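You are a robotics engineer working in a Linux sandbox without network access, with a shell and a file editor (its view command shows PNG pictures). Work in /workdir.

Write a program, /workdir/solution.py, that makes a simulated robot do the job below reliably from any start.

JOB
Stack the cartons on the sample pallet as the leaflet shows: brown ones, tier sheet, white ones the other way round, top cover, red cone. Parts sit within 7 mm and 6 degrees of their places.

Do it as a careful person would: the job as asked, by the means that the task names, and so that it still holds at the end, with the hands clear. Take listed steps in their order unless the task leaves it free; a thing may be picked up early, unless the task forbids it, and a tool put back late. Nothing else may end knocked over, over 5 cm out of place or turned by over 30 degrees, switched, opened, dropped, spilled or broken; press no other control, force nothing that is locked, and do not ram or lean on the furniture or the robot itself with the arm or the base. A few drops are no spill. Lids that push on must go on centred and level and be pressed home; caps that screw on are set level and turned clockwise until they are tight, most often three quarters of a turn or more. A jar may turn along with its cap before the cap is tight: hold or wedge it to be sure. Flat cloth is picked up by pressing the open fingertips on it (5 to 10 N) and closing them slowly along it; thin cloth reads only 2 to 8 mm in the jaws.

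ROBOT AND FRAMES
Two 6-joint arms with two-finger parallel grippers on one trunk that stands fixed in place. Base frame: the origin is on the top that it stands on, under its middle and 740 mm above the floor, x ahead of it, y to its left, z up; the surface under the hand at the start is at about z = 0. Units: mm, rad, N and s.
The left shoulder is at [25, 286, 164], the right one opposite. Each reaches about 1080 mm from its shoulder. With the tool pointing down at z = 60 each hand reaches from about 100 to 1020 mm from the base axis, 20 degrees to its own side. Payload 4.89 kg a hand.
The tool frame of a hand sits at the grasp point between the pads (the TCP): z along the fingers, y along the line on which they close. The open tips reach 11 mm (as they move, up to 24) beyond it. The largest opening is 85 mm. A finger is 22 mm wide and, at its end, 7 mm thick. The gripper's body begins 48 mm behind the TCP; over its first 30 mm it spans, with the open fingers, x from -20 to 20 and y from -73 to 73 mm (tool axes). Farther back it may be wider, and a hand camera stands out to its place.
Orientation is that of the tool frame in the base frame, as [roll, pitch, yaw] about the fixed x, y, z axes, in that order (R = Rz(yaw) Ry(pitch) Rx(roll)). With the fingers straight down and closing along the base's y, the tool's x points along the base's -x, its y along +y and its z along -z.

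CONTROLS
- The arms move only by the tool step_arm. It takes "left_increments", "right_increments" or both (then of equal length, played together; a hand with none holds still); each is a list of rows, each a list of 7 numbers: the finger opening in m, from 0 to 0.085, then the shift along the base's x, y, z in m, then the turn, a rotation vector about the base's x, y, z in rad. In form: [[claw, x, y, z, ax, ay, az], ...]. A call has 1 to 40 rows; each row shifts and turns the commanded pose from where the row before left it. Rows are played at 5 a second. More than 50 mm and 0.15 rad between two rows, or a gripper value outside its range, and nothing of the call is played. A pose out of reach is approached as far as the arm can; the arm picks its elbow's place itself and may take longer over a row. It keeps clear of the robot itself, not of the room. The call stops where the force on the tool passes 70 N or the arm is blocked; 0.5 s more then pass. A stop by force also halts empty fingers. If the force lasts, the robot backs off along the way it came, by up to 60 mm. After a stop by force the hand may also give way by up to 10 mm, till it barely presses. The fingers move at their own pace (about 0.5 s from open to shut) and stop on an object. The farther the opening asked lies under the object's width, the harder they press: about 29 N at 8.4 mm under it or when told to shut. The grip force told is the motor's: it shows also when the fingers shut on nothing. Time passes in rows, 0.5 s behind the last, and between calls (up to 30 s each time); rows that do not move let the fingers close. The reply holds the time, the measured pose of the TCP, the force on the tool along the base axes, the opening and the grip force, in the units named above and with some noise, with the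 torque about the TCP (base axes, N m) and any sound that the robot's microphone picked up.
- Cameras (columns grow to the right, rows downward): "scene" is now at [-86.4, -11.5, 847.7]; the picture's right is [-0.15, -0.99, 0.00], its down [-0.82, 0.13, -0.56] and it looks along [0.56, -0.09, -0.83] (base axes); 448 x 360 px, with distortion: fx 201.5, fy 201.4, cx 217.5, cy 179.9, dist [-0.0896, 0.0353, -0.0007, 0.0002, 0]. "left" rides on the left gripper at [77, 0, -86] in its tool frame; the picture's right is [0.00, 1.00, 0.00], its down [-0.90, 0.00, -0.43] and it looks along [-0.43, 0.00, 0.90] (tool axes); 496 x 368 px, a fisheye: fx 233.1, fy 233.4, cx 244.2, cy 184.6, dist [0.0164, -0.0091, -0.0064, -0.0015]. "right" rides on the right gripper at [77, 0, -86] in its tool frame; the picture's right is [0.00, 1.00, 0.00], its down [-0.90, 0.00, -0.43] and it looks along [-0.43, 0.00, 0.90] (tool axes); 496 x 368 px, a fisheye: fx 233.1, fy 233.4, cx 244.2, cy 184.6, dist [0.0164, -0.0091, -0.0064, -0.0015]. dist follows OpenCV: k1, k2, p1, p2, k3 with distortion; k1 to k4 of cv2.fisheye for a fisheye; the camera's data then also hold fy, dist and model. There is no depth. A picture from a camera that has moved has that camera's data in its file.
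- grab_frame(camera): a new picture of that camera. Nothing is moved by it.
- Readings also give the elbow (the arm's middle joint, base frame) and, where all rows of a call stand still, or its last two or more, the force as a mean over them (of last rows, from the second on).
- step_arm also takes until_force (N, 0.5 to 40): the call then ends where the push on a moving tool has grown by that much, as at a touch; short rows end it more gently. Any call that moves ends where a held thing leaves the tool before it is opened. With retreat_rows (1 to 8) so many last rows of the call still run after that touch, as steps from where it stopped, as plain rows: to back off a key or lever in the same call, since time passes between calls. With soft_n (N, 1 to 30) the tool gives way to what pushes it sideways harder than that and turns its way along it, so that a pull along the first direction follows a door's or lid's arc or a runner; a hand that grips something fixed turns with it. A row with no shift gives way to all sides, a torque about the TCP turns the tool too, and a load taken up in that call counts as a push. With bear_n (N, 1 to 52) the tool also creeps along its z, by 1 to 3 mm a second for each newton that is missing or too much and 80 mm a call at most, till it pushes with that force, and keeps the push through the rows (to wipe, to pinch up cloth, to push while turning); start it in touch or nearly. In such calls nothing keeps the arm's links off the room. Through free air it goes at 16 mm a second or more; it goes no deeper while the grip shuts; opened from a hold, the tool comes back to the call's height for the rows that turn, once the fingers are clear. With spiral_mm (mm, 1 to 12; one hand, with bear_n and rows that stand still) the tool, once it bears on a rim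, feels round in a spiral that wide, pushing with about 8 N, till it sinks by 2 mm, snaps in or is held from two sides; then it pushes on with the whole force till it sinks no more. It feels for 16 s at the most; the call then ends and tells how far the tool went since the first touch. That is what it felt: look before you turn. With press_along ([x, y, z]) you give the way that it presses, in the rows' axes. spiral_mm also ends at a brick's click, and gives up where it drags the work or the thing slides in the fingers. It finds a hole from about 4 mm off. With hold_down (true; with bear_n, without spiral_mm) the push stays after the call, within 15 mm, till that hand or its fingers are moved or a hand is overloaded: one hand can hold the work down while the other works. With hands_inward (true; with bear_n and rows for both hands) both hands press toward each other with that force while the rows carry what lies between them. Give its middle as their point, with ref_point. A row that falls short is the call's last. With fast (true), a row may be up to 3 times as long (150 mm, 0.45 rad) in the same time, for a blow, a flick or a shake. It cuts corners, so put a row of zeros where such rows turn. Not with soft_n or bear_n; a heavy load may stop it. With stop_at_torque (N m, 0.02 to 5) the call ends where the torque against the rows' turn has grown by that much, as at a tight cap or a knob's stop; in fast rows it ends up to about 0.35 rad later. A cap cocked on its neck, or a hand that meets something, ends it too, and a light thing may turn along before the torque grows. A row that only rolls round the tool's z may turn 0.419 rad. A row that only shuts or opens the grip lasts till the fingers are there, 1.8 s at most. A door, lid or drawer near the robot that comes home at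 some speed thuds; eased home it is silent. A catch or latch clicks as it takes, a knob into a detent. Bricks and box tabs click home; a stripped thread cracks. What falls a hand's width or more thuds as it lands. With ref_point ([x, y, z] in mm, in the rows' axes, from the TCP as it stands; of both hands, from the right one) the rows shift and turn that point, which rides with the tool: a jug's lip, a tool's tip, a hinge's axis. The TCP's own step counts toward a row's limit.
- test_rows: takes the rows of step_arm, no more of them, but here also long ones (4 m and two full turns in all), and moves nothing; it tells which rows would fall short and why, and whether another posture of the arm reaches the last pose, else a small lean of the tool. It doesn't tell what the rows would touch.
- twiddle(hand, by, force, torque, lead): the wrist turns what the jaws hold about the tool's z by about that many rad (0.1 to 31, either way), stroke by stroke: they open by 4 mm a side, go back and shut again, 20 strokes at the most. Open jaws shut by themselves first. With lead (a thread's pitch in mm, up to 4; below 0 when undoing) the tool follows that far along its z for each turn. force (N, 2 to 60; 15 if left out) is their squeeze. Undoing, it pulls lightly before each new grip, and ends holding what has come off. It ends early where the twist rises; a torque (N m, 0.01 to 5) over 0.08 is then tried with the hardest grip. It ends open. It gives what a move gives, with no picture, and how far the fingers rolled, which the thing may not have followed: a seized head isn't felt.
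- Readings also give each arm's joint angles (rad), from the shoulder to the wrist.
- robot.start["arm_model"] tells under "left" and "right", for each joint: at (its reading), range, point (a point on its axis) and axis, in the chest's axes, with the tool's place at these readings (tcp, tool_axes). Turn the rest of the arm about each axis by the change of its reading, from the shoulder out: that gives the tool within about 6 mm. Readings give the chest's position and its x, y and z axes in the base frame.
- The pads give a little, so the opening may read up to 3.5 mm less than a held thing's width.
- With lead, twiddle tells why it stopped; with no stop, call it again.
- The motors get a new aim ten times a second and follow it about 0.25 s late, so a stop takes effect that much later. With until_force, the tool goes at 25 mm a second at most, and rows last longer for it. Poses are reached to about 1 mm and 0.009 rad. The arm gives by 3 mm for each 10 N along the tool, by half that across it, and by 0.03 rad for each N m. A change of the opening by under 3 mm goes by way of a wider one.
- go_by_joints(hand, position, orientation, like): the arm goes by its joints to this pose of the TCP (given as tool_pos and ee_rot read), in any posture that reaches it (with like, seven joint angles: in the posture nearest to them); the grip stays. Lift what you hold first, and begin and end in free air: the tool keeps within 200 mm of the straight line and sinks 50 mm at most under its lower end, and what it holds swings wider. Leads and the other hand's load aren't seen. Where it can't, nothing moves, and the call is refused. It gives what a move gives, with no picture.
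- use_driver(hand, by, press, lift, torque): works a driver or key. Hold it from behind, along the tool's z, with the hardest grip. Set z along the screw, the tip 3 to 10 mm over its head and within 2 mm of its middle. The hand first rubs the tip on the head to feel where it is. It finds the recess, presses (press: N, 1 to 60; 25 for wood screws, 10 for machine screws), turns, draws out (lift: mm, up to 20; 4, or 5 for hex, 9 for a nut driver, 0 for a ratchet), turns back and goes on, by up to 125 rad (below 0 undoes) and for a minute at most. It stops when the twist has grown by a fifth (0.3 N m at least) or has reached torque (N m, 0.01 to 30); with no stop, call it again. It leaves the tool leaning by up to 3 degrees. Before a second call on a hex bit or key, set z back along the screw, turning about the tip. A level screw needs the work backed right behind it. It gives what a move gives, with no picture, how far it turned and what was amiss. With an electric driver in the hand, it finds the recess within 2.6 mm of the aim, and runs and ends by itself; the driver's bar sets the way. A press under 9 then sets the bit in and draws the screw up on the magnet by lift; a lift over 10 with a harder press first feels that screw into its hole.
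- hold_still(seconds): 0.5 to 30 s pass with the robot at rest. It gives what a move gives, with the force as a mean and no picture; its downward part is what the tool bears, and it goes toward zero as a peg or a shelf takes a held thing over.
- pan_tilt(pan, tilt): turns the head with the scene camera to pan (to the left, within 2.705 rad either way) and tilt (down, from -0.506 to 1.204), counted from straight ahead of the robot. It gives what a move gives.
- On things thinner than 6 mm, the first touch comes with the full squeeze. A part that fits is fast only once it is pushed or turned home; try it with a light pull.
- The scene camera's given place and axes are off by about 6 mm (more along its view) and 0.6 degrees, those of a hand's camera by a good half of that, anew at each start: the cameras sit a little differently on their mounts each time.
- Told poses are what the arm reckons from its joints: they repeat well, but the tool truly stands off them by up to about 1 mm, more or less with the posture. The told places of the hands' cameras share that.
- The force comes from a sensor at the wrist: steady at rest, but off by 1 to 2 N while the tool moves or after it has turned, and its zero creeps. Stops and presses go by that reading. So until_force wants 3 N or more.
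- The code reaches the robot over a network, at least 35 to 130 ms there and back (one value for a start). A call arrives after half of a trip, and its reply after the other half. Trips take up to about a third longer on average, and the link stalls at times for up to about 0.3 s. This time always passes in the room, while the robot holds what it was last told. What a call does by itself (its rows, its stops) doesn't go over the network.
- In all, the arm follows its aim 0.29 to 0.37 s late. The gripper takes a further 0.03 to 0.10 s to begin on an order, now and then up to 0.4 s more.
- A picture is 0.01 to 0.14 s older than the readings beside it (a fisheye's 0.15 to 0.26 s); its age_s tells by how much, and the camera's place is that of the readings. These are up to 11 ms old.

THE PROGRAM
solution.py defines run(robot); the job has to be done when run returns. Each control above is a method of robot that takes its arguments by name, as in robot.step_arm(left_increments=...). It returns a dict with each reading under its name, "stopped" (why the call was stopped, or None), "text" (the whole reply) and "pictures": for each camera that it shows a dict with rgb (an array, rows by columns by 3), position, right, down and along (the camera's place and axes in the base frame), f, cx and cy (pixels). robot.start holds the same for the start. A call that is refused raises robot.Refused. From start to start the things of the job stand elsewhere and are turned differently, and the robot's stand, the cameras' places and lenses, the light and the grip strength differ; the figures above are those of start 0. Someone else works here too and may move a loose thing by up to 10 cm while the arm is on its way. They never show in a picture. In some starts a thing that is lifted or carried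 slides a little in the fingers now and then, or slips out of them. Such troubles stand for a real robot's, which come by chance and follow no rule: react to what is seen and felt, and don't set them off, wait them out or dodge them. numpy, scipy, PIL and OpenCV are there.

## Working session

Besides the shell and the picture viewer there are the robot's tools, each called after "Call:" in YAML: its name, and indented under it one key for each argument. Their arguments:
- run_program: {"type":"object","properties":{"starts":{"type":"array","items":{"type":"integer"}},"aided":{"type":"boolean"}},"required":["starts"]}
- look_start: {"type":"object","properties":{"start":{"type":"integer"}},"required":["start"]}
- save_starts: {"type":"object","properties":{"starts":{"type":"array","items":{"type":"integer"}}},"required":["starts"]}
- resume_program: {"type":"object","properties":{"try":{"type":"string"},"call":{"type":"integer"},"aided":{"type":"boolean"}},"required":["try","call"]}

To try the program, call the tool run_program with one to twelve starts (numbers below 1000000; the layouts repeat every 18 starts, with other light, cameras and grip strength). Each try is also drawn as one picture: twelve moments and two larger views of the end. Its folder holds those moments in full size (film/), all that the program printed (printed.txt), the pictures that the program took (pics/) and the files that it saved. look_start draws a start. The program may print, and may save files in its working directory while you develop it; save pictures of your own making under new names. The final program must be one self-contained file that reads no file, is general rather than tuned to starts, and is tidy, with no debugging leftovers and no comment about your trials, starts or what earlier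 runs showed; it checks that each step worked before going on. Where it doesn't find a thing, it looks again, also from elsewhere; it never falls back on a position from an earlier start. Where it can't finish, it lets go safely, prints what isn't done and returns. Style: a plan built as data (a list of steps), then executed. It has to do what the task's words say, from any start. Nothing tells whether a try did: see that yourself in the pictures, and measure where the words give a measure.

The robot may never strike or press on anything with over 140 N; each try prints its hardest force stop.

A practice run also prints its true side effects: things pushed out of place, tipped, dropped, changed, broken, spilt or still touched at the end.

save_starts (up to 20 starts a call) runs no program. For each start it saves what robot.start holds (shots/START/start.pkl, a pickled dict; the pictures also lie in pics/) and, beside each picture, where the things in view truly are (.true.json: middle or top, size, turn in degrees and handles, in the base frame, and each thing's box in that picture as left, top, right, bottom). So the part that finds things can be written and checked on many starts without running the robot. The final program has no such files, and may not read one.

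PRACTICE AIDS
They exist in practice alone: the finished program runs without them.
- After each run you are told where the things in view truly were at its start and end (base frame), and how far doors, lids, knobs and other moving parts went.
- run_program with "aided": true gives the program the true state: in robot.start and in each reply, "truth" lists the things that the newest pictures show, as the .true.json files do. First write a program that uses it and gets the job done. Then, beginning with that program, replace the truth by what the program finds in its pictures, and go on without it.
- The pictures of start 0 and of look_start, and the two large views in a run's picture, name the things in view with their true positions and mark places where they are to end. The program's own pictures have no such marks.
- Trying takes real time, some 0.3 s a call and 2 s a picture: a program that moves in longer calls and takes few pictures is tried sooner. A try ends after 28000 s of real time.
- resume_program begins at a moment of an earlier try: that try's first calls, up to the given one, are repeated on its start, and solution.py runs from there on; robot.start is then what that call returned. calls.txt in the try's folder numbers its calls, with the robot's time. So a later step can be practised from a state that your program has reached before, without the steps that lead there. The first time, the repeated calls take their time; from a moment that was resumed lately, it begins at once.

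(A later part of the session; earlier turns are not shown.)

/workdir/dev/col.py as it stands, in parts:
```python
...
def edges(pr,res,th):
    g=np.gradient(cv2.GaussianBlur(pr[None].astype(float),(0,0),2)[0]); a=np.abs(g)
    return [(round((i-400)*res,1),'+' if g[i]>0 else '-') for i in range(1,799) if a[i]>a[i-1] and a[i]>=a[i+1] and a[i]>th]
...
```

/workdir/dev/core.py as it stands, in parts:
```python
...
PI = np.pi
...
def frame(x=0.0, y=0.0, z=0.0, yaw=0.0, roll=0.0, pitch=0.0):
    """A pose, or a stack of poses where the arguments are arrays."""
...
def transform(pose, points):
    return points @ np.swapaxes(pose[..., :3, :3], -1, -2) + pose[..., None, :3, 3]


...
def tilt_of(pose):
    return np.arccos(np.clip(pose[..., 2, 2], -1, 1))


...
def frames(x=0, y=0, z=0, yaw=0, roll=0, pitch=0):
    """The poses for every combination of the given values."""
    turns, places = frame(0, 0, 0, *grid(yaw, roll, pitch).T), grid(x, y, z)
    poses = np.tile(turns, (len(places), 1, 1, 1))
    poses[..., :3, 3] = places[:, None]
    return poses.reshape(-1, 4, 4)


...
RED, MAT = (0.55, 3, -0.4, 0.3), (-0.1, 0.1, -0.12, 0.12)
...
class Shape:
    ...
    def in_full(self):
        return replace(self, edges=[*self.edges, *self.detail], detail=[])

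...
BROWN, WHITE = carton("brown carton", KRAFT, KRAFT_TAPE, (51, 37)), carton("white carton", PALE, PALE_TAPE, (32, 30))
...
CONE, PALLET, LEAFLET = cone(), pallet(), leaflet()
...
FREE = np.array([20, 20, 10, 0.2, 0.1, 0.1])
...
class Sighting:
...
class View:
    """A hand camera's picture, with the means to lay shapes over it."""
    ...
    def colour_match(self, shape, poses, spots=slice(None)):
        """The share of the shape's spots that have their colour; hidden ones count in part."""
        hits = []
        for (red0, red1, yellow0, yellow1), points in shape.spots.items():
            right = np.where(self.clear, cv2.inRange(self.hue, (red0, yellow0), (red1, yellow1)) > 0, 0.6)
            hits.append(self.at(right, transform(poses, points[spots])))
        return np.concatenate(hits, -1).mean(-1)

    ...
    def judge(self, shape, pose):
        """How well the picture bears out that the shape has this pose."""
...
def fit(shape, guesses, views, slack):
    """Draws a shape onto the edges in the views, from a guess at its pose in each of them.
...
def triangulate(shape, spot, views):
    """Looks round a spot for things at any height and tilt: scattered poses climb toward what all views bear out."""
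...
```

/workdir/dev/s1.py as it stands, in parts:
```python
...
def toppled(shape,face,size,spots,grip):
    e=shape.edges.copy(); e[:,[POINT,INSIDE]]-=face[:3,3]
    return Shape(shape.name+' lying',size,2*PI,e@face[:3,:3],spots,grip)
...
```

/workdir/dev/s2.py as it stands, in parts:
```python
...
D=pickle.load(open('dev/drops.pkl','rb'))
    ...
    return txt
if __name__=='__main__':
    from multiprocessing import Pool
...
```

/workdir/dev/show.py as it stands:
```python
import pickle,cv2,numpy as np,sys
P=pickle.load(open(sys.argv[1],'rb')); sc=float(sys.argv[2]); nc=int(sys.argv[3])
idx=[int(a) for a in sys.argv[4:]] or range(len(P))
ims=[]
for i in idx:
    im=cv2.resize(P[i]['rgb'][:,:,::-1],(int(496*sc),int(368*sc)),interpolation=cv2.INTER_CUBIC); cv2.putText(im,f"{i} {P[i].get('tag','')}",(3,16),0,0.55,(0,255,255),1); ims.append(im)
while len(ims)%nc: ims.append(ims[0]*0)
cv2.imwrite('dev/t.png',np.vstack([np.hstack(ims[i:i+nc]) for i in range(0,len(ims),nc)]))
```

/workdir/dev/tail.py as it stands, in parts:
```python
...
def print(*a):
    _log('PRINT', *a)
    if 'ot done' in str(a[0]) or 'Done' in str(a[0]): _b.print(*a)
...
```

```bash
cd /workdir && cat > dev/s3.py <<'E'
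import sys; sys.path.insert(0,'dev')
from s2 import *
def tri(shape, spot, views, sched, first=10, patch=12, pool=False, cw=0.4, pf=0.8):
    sketch = replace(shape, edges=shape.edges[::len(shape.edges) // 100 + 1])
    random = np.random.default_rng()
    def colour(poses, spots=slice(None)):
        return np.mean([view.colour_match(shape, poses, spots) for view in views], 0)
    def merit(poses, step):
        contrast = np.mean([view.contrast(sketch, poses, pf * step) for view in views], 0)
        return (contrast + cw * colour(poses)) * (tilt_of(poses) < 0.85)
    scatter = random.uniform([-220, -220, -5, -PI, -0.7, -0.7], [220, 220, 160, PI, 0.7, 0.7], (800000, 6))
    scatter[:, [2, 4, 5]] *= np.sqrt(random.random((len(scatter), 3)))
    poses = frame(*spot[:2, 3], max(shape.size[2], 0)) @ frame(*scatter.T)
    poses = poses[colour(poses, slice(1)) > 0.62]
    poses = poses[colour(poses) > 0.68][:30000]
    merits = merit(poses, first)
    stride = np.r_[0.6, 0.6, 0.5, np.array([1.2, 2, 1.5]) / norm(shape.size)]
    for i,(step,K) in enumerate(sched):
        poses = poses[np.argsort(-merits)]
        if i==0 or pool: poses = poses[np.sort(np.unique(poses[:, :2, 3] // patch, axis=0, return_index=True)[1])]
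        poses=poses[:K]
        jolts = np.r_[np.zeros((1, 6)), random.normal(0, step * stride, (7500//K, 6))]
        trials = poses[:, None] @ frame(*jolts.T)
        merits = merit(trials.reshape(-1, 4, 4), step).reshape(len(poses), -1)
        poses, merits = trials[np.arange(len(poses)), merits.argmax(1)], merits.max(1)
    found = []
    corners = transform(poses, shape.corners())
    while len(found) < 24 and merits.max() > 0:
        best = merits.argmax()
        for guess in poses[best] @ frames(yaw=np.arange(0, shape.symmetry, PI)):
            pose = fit(shape, [guess] * len(views), views, FREE)
            verdicts = [view.judge(shape, pose) for view in views]
            found.append(Sighting(shape, pose, np.mean([verdict.support for verdict in verdicts])))
            merits[norm(corners - transform(guess, shape.corners()), axis=2).max(1) < 20] = 0
    return found
CASES=[(0,(617,-277,62),0),(5,(545,-282,34),1),(10,(628,-244,55),0),(15,(666,-235,25),1),(20,(603,-195,64),0),(25,(571,-266,50),1),(30,(602,-194,64),0)]
def job(a):
    (k,c,v),kw=a; P,T=D[k]; views=[View(p,p['hand'],p['opening'],p['mount']) for p in P]; t0=time.time()
    out=tri([BROWN.in_full(),BROWN.toppled[0]][v],frame(*P[0]['c']),views,**kw)
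    r=[i for i,s in enumerate(out) if norm((s.pose@frame(z=-s.shape.size[2]/2))[:3,3]-c)<4 and s.support>0.66]
    return (r[0] if r else -1),time.time()-t0
base=[(s,250) for s in (9,8,7,6,5,4,3,2.5)]
halve=[(10,500),(10,400),(9,300),(8,250),(7,200),(6,150),(4,120),(3,100)]
CF={'base':dict(sched=base),'halve':dict(sched=halve),'halve.6':dict(sched=halve,pf=.6),'halve.45':dict(sched=halve,pf=.45),'halve.6cw.15':dict(sched=halve,pf=.6,cw=.15)}
if __name__=='__main__':
    from multiprocessing import Pool
    if len(sys.argv)>1: CF=eval(sys.argv[1])
    with Pool(2) as p:
        for n,kw in CF.items():
            R=np.array(p.map(job,[(c,kw) for c in CASES for _ in range(4)]))
            print(n,(R[:,0]>=0).mean().round(2),R[:,1].mean().round(1),R[:,0].astype(int).reshape(-1,4).tolist(),flush=True)
E
OMP_NUM_THREADS=1 python dev/s3.py
```

```text
base 1.0 7.3 [[2, 3, 1, 3], [0, 0, 0, 0], [0, 0, 0, 0], [0, 0, 0, 0], [3, 4, 3, 4], [0, 0, 0, 0], [2, 1, 2, 2]]
halve 1.0 7.2 [[1, 2, 1, 1], [0, 0, 0, 0], [0, 0, 0, 0], [0, 0, 0, 0], [4, 3, 3, 4], [0, 0, 0, 0], [0, 0, 2, 1]]
halve.6 1.0 7.1 [[3, 2, 3, 3], [0, 0, 4, 0], [0, 0, 0, 0], [0, 0, 6, 0], [5, 4, 5, 4], [0, 0, 0, 0], [3, 2, 1, 2]]
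halve.45 0.96 7.1 [[6, 7, 3, 1], [0, 0, -1, 0], [0, 1, 1, 0], [0, 0, 0, 0], [3, 4, 4, 4], [0, 0, 0, 0], [2, 1, 0, 2]]
Still running in the background as job /tmp/bash_jobs.1000/baa1aae754eb (pid 4806).
```

```bash
cd /workdir && cat /tmp/bash_jobs.1000/baa1aae754eb/stdout | tail -1; grep -h "find pic" runs/01[3-6]*/log.txt | awk '{for(i=1;i<=NF;i++) if($i=="sup") printf "%s ", $(i+1)}'; echo; cat > dev/s4.py <<'E'
import sys; sys.path.insert(0,'dev')
from s2 import *
P=pickle.load(open('runs/018_start72/pics.pkl','rb'))
V=lambda i:View(P[i],P[i]['hand'],P[i]['opening'],P[i]['mount'])
for idx in ((17,18,19),(19,20,21),(22,24,26)):
    t0=time.time(); views=[V(i) for i in idx]
    out=sorted(triangulate(LEAFLET,frame(230,-150),views),key=lambda s:-s.support)
    print([v.hand[:3,3] for v in views],time.time()-t0)
    for s in out[:2]: print('  ',round(s.support,2),(s.pose@frame(z=133))[:3,3],np.degrees(Rotation.from_matrix(s.pose[:3,:3]).as_euler('ZXY')),[t for t in P[idx[0]]['truth'] if t['name']=='leaflet'])
import glob
ims=[]
for f in sorted(glob.glob('runs/016*/pics.pkl')):
    P=pickle.load(open(f,'rb')); I=[i for i,p in enumerate(P) if p['tag']=='survey']
    for i in (I[0],I[4]):
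        v=V(i); m=cv2.inRange(v.hue,(MAT[0],MAT[2]),(MAT[1],MAT[3]))>0
        im=P[i]['rgb'][:,:,::-1].copy(); im[m&(v.clear>0),0]=255; ims.append(cv2.resize(im,(310,230)))
cv2.imwrite('dev/t.png',np.vstack([np.hstack(ims[i:i+6]) for i in range(0,len(ims),6)]))
E
python dev/s4.py
```

```text
halve.6cw.15 0.96 7.7 [[2, 3, 8, 4], [0, 0, 0, -1], [0, 0, 0, 0], [0, 0, 0, 0], [3, 4, 4, 2], [0, 0, 0, 0], [1, 1, 6, 1]]
0.85 0.82 0.92 0.80 0.95 0.85 0.84 0.77 0.72 0.91 0.90 0.77 0.78 0.86 0.85 0.85 0.84 0.86 0.86 0.88 0.86 0.85 0.85 0.87 0.86 0.86 0.86 0.85 0.84 0.85 0.85 0.88 0.85 0.84 0.86 0.84 0.86 0.84 0.85 0.87 0.83 0.84 0.88 0.87 0.85 0.80 0.64 0.79 0.77 0.90 0.85 0.92 0.55 0.57 0.59 0.56 0.57 0.58 0.57 0.55 0.66 0.80 0.97 0.96 0.84 0.88 0.65 0.69 0.87 0.86 0.96 0.96 0.98 0.96 0.97 0.96 0.73 0.70 0.97 0.98 0.70 0.74 
[array([ 440.1, -244.6,  329.8]), array([ 400. , -249.6,  330.1]), array([424.7, -41.5, 330.1])] 7.576714515686035
   0.45 [ 280.5 -211.2  159.5] [-4.5  5.2 21.9] [{'name': 'leaflet', 'centre': [289.0, -198.0, 171.0], 'size': [420.0, 193.0, 265.0], 'yaw': 86.0, 'tilt': 23, 'foot_top_z': [-1.0, 344.0]}]
   0.41 [ 166.  -213.1  161.7] [-43.3 -17.3  29.3] [{'name': 'leaflet', 'centre': [289.0, -198.0, 171.0], 'size': [420.0, 193.0, 265.0], 'yaw': 86.0, 'tilt': 23, 'foot_top_z': [-1.0, 344.0]}]
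[array([424.7, -41.5, 330.1]), array([ 400.1, -250.3,  329.6]), array([423.5,  25.3, 331.2])] 7.112279653549194
   0.45 [ 165.2 -228.3  144.3] [-42.7 -24.6  22.5] [{'name': 'leaflet', 'centre': [289.0, -198.0, 171.0], 'size': [420.0, 193.0, 265.0], 'yaw': 86.0, 'tilt': 23, 'foot_top_z': [-1.0, 344.0]}]
   0.41 [ 236.8 -182.8  238.4] [-4.2 -0.6 10.4] [{'name': 'leaflet', 'centre': [289.0, -198.0, 171.0], 'size': [420.0, 193.0, 265.0], 'yaw': 86.0, 'tilt': 23, 'foot_top_z': [-1.0, 344.0]}]
[array([ 441.8, -245.2,  327.9]), array([423.9, -56.6, 330.2]), array([424.5,  28.8, 330.7])] 7.2112650871276855
   0.33 [ 108.5 -109.5  148.7] [ 87.6  12.2 -21. ] [{'name': 'leaflet', 'centre': [289.0, -197.0, 171.0], 'size': [420.0, 193.0, 265.0], 'yaw': 86.0, 'tilt': 23, 'foot_top_z': [-1.0, 344.0]}]
   0.32 [ 252.3 -184.1  179.5] [-3.1 -1.3 20.7] [{'name': 'leaflet', 'centre': [289.0, -197.0, 171.0], 'size': [420.0, 193.0, 265.0], 'yaw': 86.0, 'tilt': 23, 'foot_top_z': [-1.0, 344.0]}]
```

View /workdir/dev/t.png

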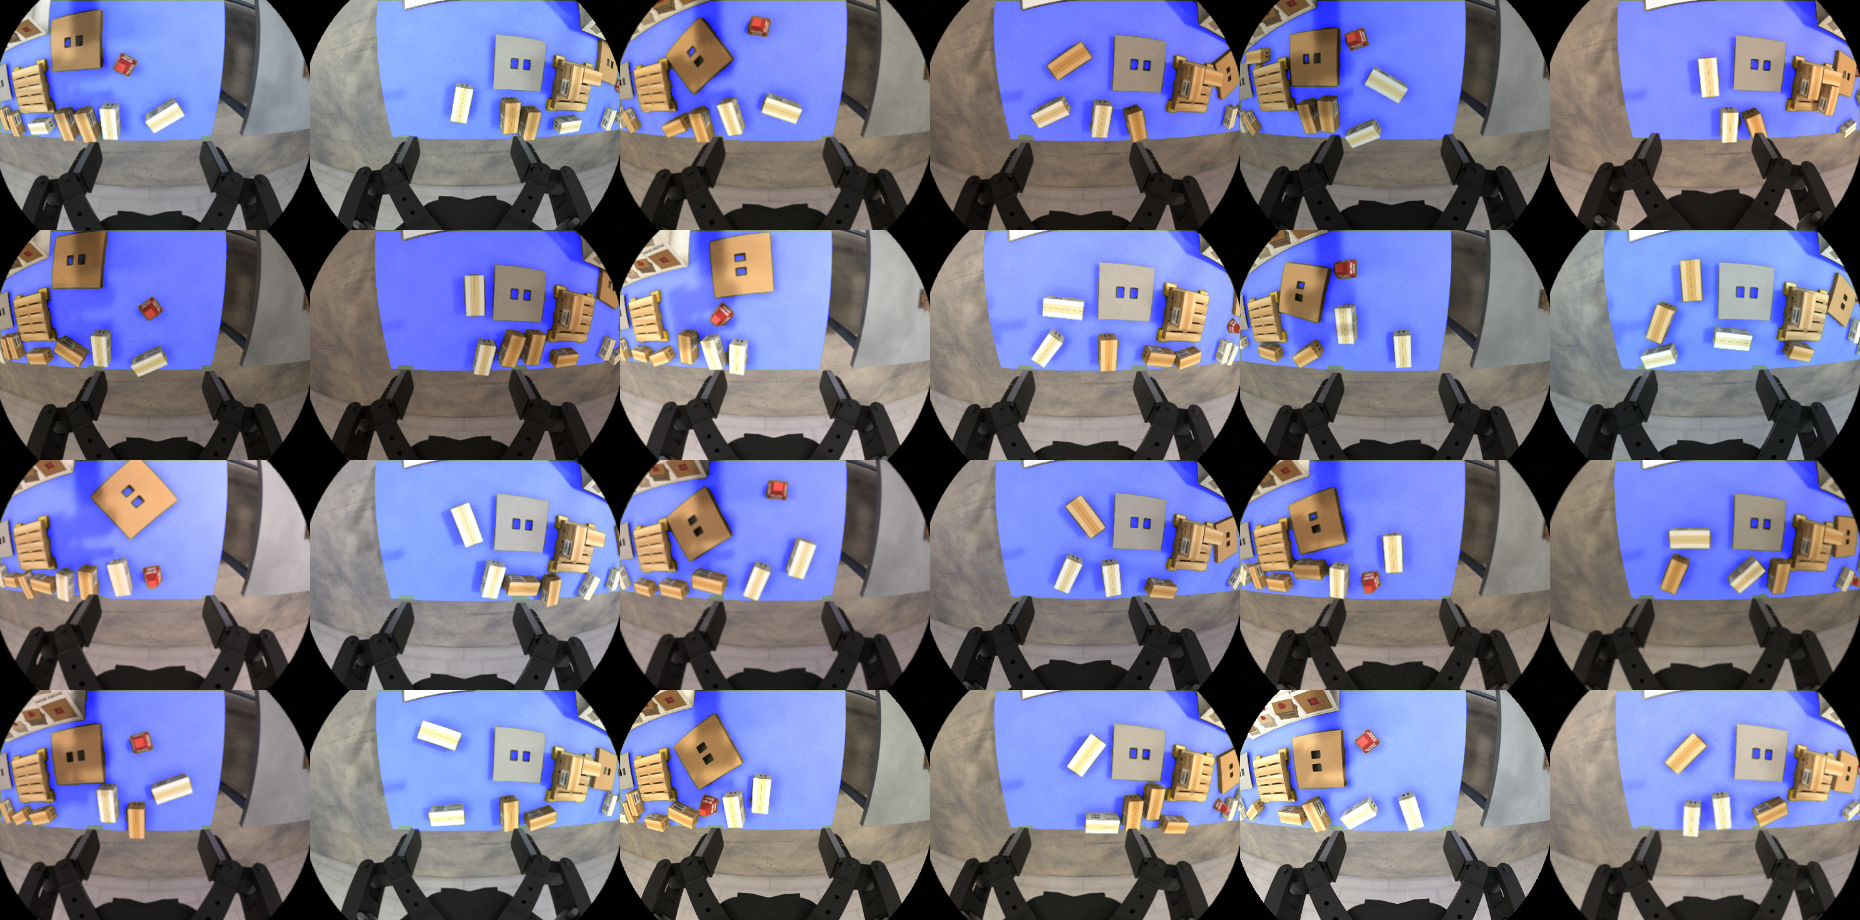

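```bash
cd /workdir && python dev/show.py runs/018_start72/pics.pkl 1 3 16 17 18 19 21 31; python - <<'E'
import cv2
a=cv2.imread('/workdir/dev/t.png'); b=cv2.imread('/workdir/runs/018_start72/film/05_166s.png'); c=cv2.imread('/workdir/runs/018_start72/film/04_127s.png'); d=cv2.imread('/workdir/runs/018_start72/film/08_332s.png')
import numpy as np
cv2.imwrite('/workdir/dev/t.png',np.vstack([a,np.hstack([cv2.resize(x,(496,398)) for x in (c,b,d)])]))
E
```

```text
(no output)
```

View /workdir/dev/t.png

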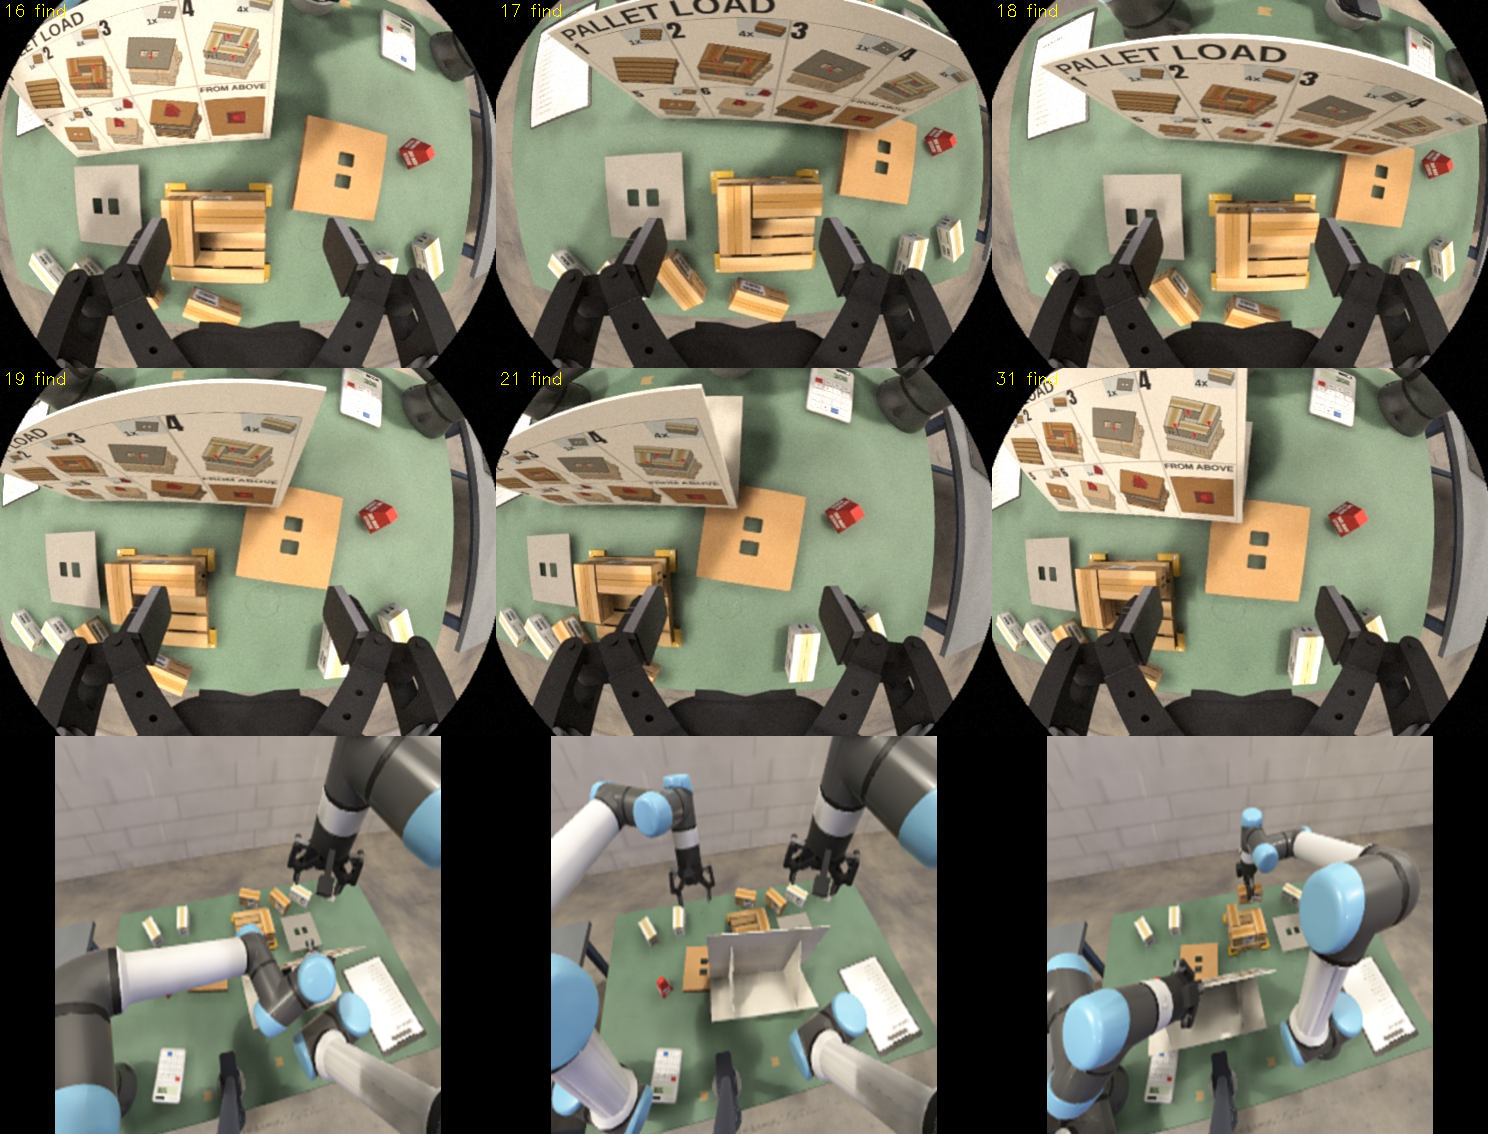

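```bash
cd /workdir && grep -H "find pic" runs/01[3-6]*/log.txt | grep -e "sup 0.[567]" | cut -c1-190; cat > dev/s4.py <<'E'
import sys; sys.path.insert(0,'dev')
from s2 import *
P=pickle.load(open(sys.argv[1],'rb'))
V=lambda i:View(P[i],P[i]['hand'],P[i]['opening'],P[i]['mount'])
I=[i for i,p in enumerate(P) if p['tag']=='find' and any(t['name']=='leaflet' and 0<t['tilt']<15 for t in p['truth'])]
print(I)
for k in range(0,len(I)-1,2):
    idx=I[k:k+3]; t0=time.time(); views=[V(i) for i in idx]
    out=sorted(triangulate(LEAFLET,frame(230,-150),views),key=lambda s:-s.support)
    print([v.hand[:3,3] for v in views],time.time()-t0,[(t['centre'],t['yaw'],t['tilt']) for t in P[idx[0]]['truth'] if t['name']=='leaflet'])
    for s in out[:2]: print('  ',round(s.support,2),(s.pose@frame(z=133))[:3,3],np.degrees(Rotation.from_matrix(s.pose[:3,:3]).as_euler('ZXY')))
E
f=$(grep -l "find pic.*sup 0.5" runs/016*/log.txt | head -1); python dev/s4.py $(dirname $f)/pics.pkl;  python dev/s4.py runs/018_start72/pics.pkl
```

```text
runs/015_start56/log.txt: 109.7 c54     find pic 14 leaflet [ 221.5 -123.2    0.    12.3    0.     0. ] sup 0.77 ev 17 ERR [-0.5 -1.2 -0.5  0.3] tilt 0
runs/015_start56/log.txt: 323.2 c169     find pic 40 leaflet [ 221.5 -123.3    0.    12.2    0.     0. ] sup 0.72 ev 15 ERR [-0.5 -0.3 -0.5  0.2] tilt 0
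runs/015_start58/log.txt: 108.0 c54     find pic 14 leaflet [189.8 -35.3   0.    4.9   0.    0. ] sup 0.77 ev 15 ERR [-1.2 -0.3 -0.5 -0.1] tilt 0
runs/015_start58/log.txt: 376.0 c200     find pic 48 leaflet [192.6 -35.1   0.    4.7   0.    0. ] sup 0.78 ev 18 ERR [ 0.6 -0.1 -0.5 -0.3] tilt 0
runs/016_start55/log.txt: 349.2 c183     find pic 47 leaflet [ 230.6 -234.8    0.    -0.4   -0.     0. ] sup 0.64 ev 12 ERR [ 0.6  2.2 -0.5  0.6] tilt 0
runs/016_start61/log.txt: 119.6 c58     find pic 16 leaflet [173.4 -82.4   0.    5.5   0.    0. ] sup 0.79 ev 17 ERR [-1.6 -1.4 -0.5 -0.5] tilt 0
runs/016_start61/log.txt: 351.2 c183     find pic 47 leaflet [172.3 -82.5   0.    5.2  -0.    0. ] sup 0.77 ev 16 ERR [-0.7 -1.5 -0.5  0.2] tilt 0
runs/016_start63/log.txt: 387.0 c214     find pic 56 leaflet [ 219.4 -214.6    0.     7.5   -0.    -0. ] sup 0.55 ev 7 ERR [ -1.6   5.4 -11.5  -0.5] tilt 3
runs/016_start63/log.txt: 388.9 c216     find pic 57 leaflet [ 219.1 -217.1    0.     7.9    0.     0. ] sup 0.57 ev 8 ERR [ -1.9   2.9 -11.5  -0.1] tilt 3
runs/016_start63/log.txt: 390.6 c218     find pic 58 leaflet [ 200.5 -227.4   -0.    12.6    0.    -0. ] sup 0.59 ev 9 ERR [-20.5  -7.4 -11.5   4.6] tilt 3
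runs/016_start63/log.txt: 392.4 c220     find pic 59 leaflet [ 200.3 -228.3   -0.    12.8   -0.    -0. ] sup 0.56 ev 8 ERR [-20.7  -8.3 -11.5   4.8] tilt 3
runs/016_start63/log.txt: 418.8 c230     find pic 60 leaflet [ 212.9 -212.2    0.     6.2    0.    -0. ] sup 0.57 ev 8 ERR [ -2.1   2.8 -11.5   0.2] tilt 3
runs/016_start63/log.txt: 420.5 c232     find pic 61 leaflet [ 212.8 -214.4   -0.     6.2    0.    -0. ] sup 0.58 ev 9 ERR [ -2.2   0.6 -11.5   0.2] tilt 3
runs/016_start63/log.txt: 422.2 c234     find pic 62 leaflet [ 193.4 -222.7   -0.    10.8    0.     0. ] sup 0.57 ev 8 ERR [-21.6  -7.7 -11.5   4.8] tilt 3
runs/016_start63/log.txt: 424.1 c236     find pic 63 leaflet [ 213.  -211.8    0.     6.1    0.    -0. ] sup 0.55 ev 8 ERR [ -2.    3.2 -11.5   0.1] tilt 3
runs/016_start63/log.txt: 426.5 c238     find pic 64 leaflet [ 209.4 -204.2    0.    10.7    0.    -0. ] sup 0.66 ev 12 ERR [ -5.6  10.8 -11.5   4.7] tilt 3
runs/016_start66/log.txt: 180.4 c91     find pic 28 leaflet [ 193.1 -146.     0.    -2.     0.     0. ] sup 0.65 ev 11 ERR [ 2.1 -2.  -0.5 -1. ] tilt 0
runs/016_start66/log.txt: 427.9 c236     find pic 64 leaflet [ 196.3 -144.9    0.    -2.4    0.     0. ] sup 0.69 ev 13 ERR [ 3.3 -1.9 -0.5 -1.4] tilt 0
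runs/016_start69/log.txt: 117.9 c58     find pic 16 leaflet [250.5 -93.    0.   -2.5   0.    0. ] sup 0.73 ev 16 ERR [ 2.6 -2.  -0.5 -0.5] tilt 0
runs/016_start69/log.txt: 451.2 c254     find pic 66 leaflet [252.  -93.9   0.   -3.3   0.    0. ] sup 0.70 ev 14 ERR [ 2.  -2.9 -0.5 -1.3] tilt 0
runs/016_start71/log.txt: 126.8 c64     find pic 19 leaflet [237.4 -54.2   0.    1.3   0.   -0. ] sup 0.70 ev 14 ERR [-0.6 -1.2 -0.5  0.3] tilt 0
runs/016_start71/log.txt: 358.0 c189     find pic 50 leaflet [239.6 -52.9   0.    0.9   0.    0. ] sup 0.74 ev 17 ERR [ 1.6 -1.9 -0.5 -0.1] tilt 0
[56, 57, 58, 59, 60, 61, 62, 63, 64]
[array([ 408.9, -247.8,  330.5]), array([ 409.3, -214.3,  329.6]), array([ 408.5, -247.9,  330.2])] 7.25606632232666 [([221.0, -220.0, 144.0], 98.0, 3)]
   0.99 [ 221.  -219.4  147.4] [7.6 3.1 0. ]
   0.71 [ 214.7 -234.   132.5] [ 7.3  5.9 -3.2]
[array([ 408.5, -247.9,  330.2]), array([ 400. , -227.3,  329.8]), array([ 408.2, -248.1,  328.9])] 7.040804862976074 [([221.0, -220.0, 144.0], 98.0, 3)]
   0.56 [ 219.3 -206.6  118.3] [7.4 4.5 1.3]
   0.52 [ 213.6 -200.3  122.3] [ 7.7  1.8 -1.2]
[array([ 408.2, -248.1,  328.9]), array([ 403.2, -211.7,  330.3]), array([ 408. , -248.1,  329.8])] 7.121173858642578 [([215.0, -215.0, 144.0], 96.0, 3)]
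   0.98 [ 214.7 -214.7  147.2] [5.8 3.1 0. ]
   0.64 [ 228.9 -196.1  152.2] [ 6.4 -2.4  7.1]
[array([ 408. , -248.1,  329.8]), array([ 399.6, -222.2,  329.5]), array([403.3, -91.9, 330.2])] 7.168816566467285 [([215.0, -215.0, 144.0], 96.0, 3)]
   0.98 [ 214.7 -214.7  147.3] [ 5.8  3.1 -0. ]
   0.98 [ 214.8 -214.8  147.2] [5.8 3.1 0. ]
[30, 31]
[array([ 400.4, -249.6,  330.4]), array([416.4,   8.9, 329.1])] 5.450795888900757 [([245.0, -189.0, 146.0], 84.0, 4)]
   0.93 [ 244.7 -189.1  149.2] [-5.9  3.5 -0.1]
   0.92 [ 245.1 -189.1  148.3] [-5.9  3.5 -0. ]
```

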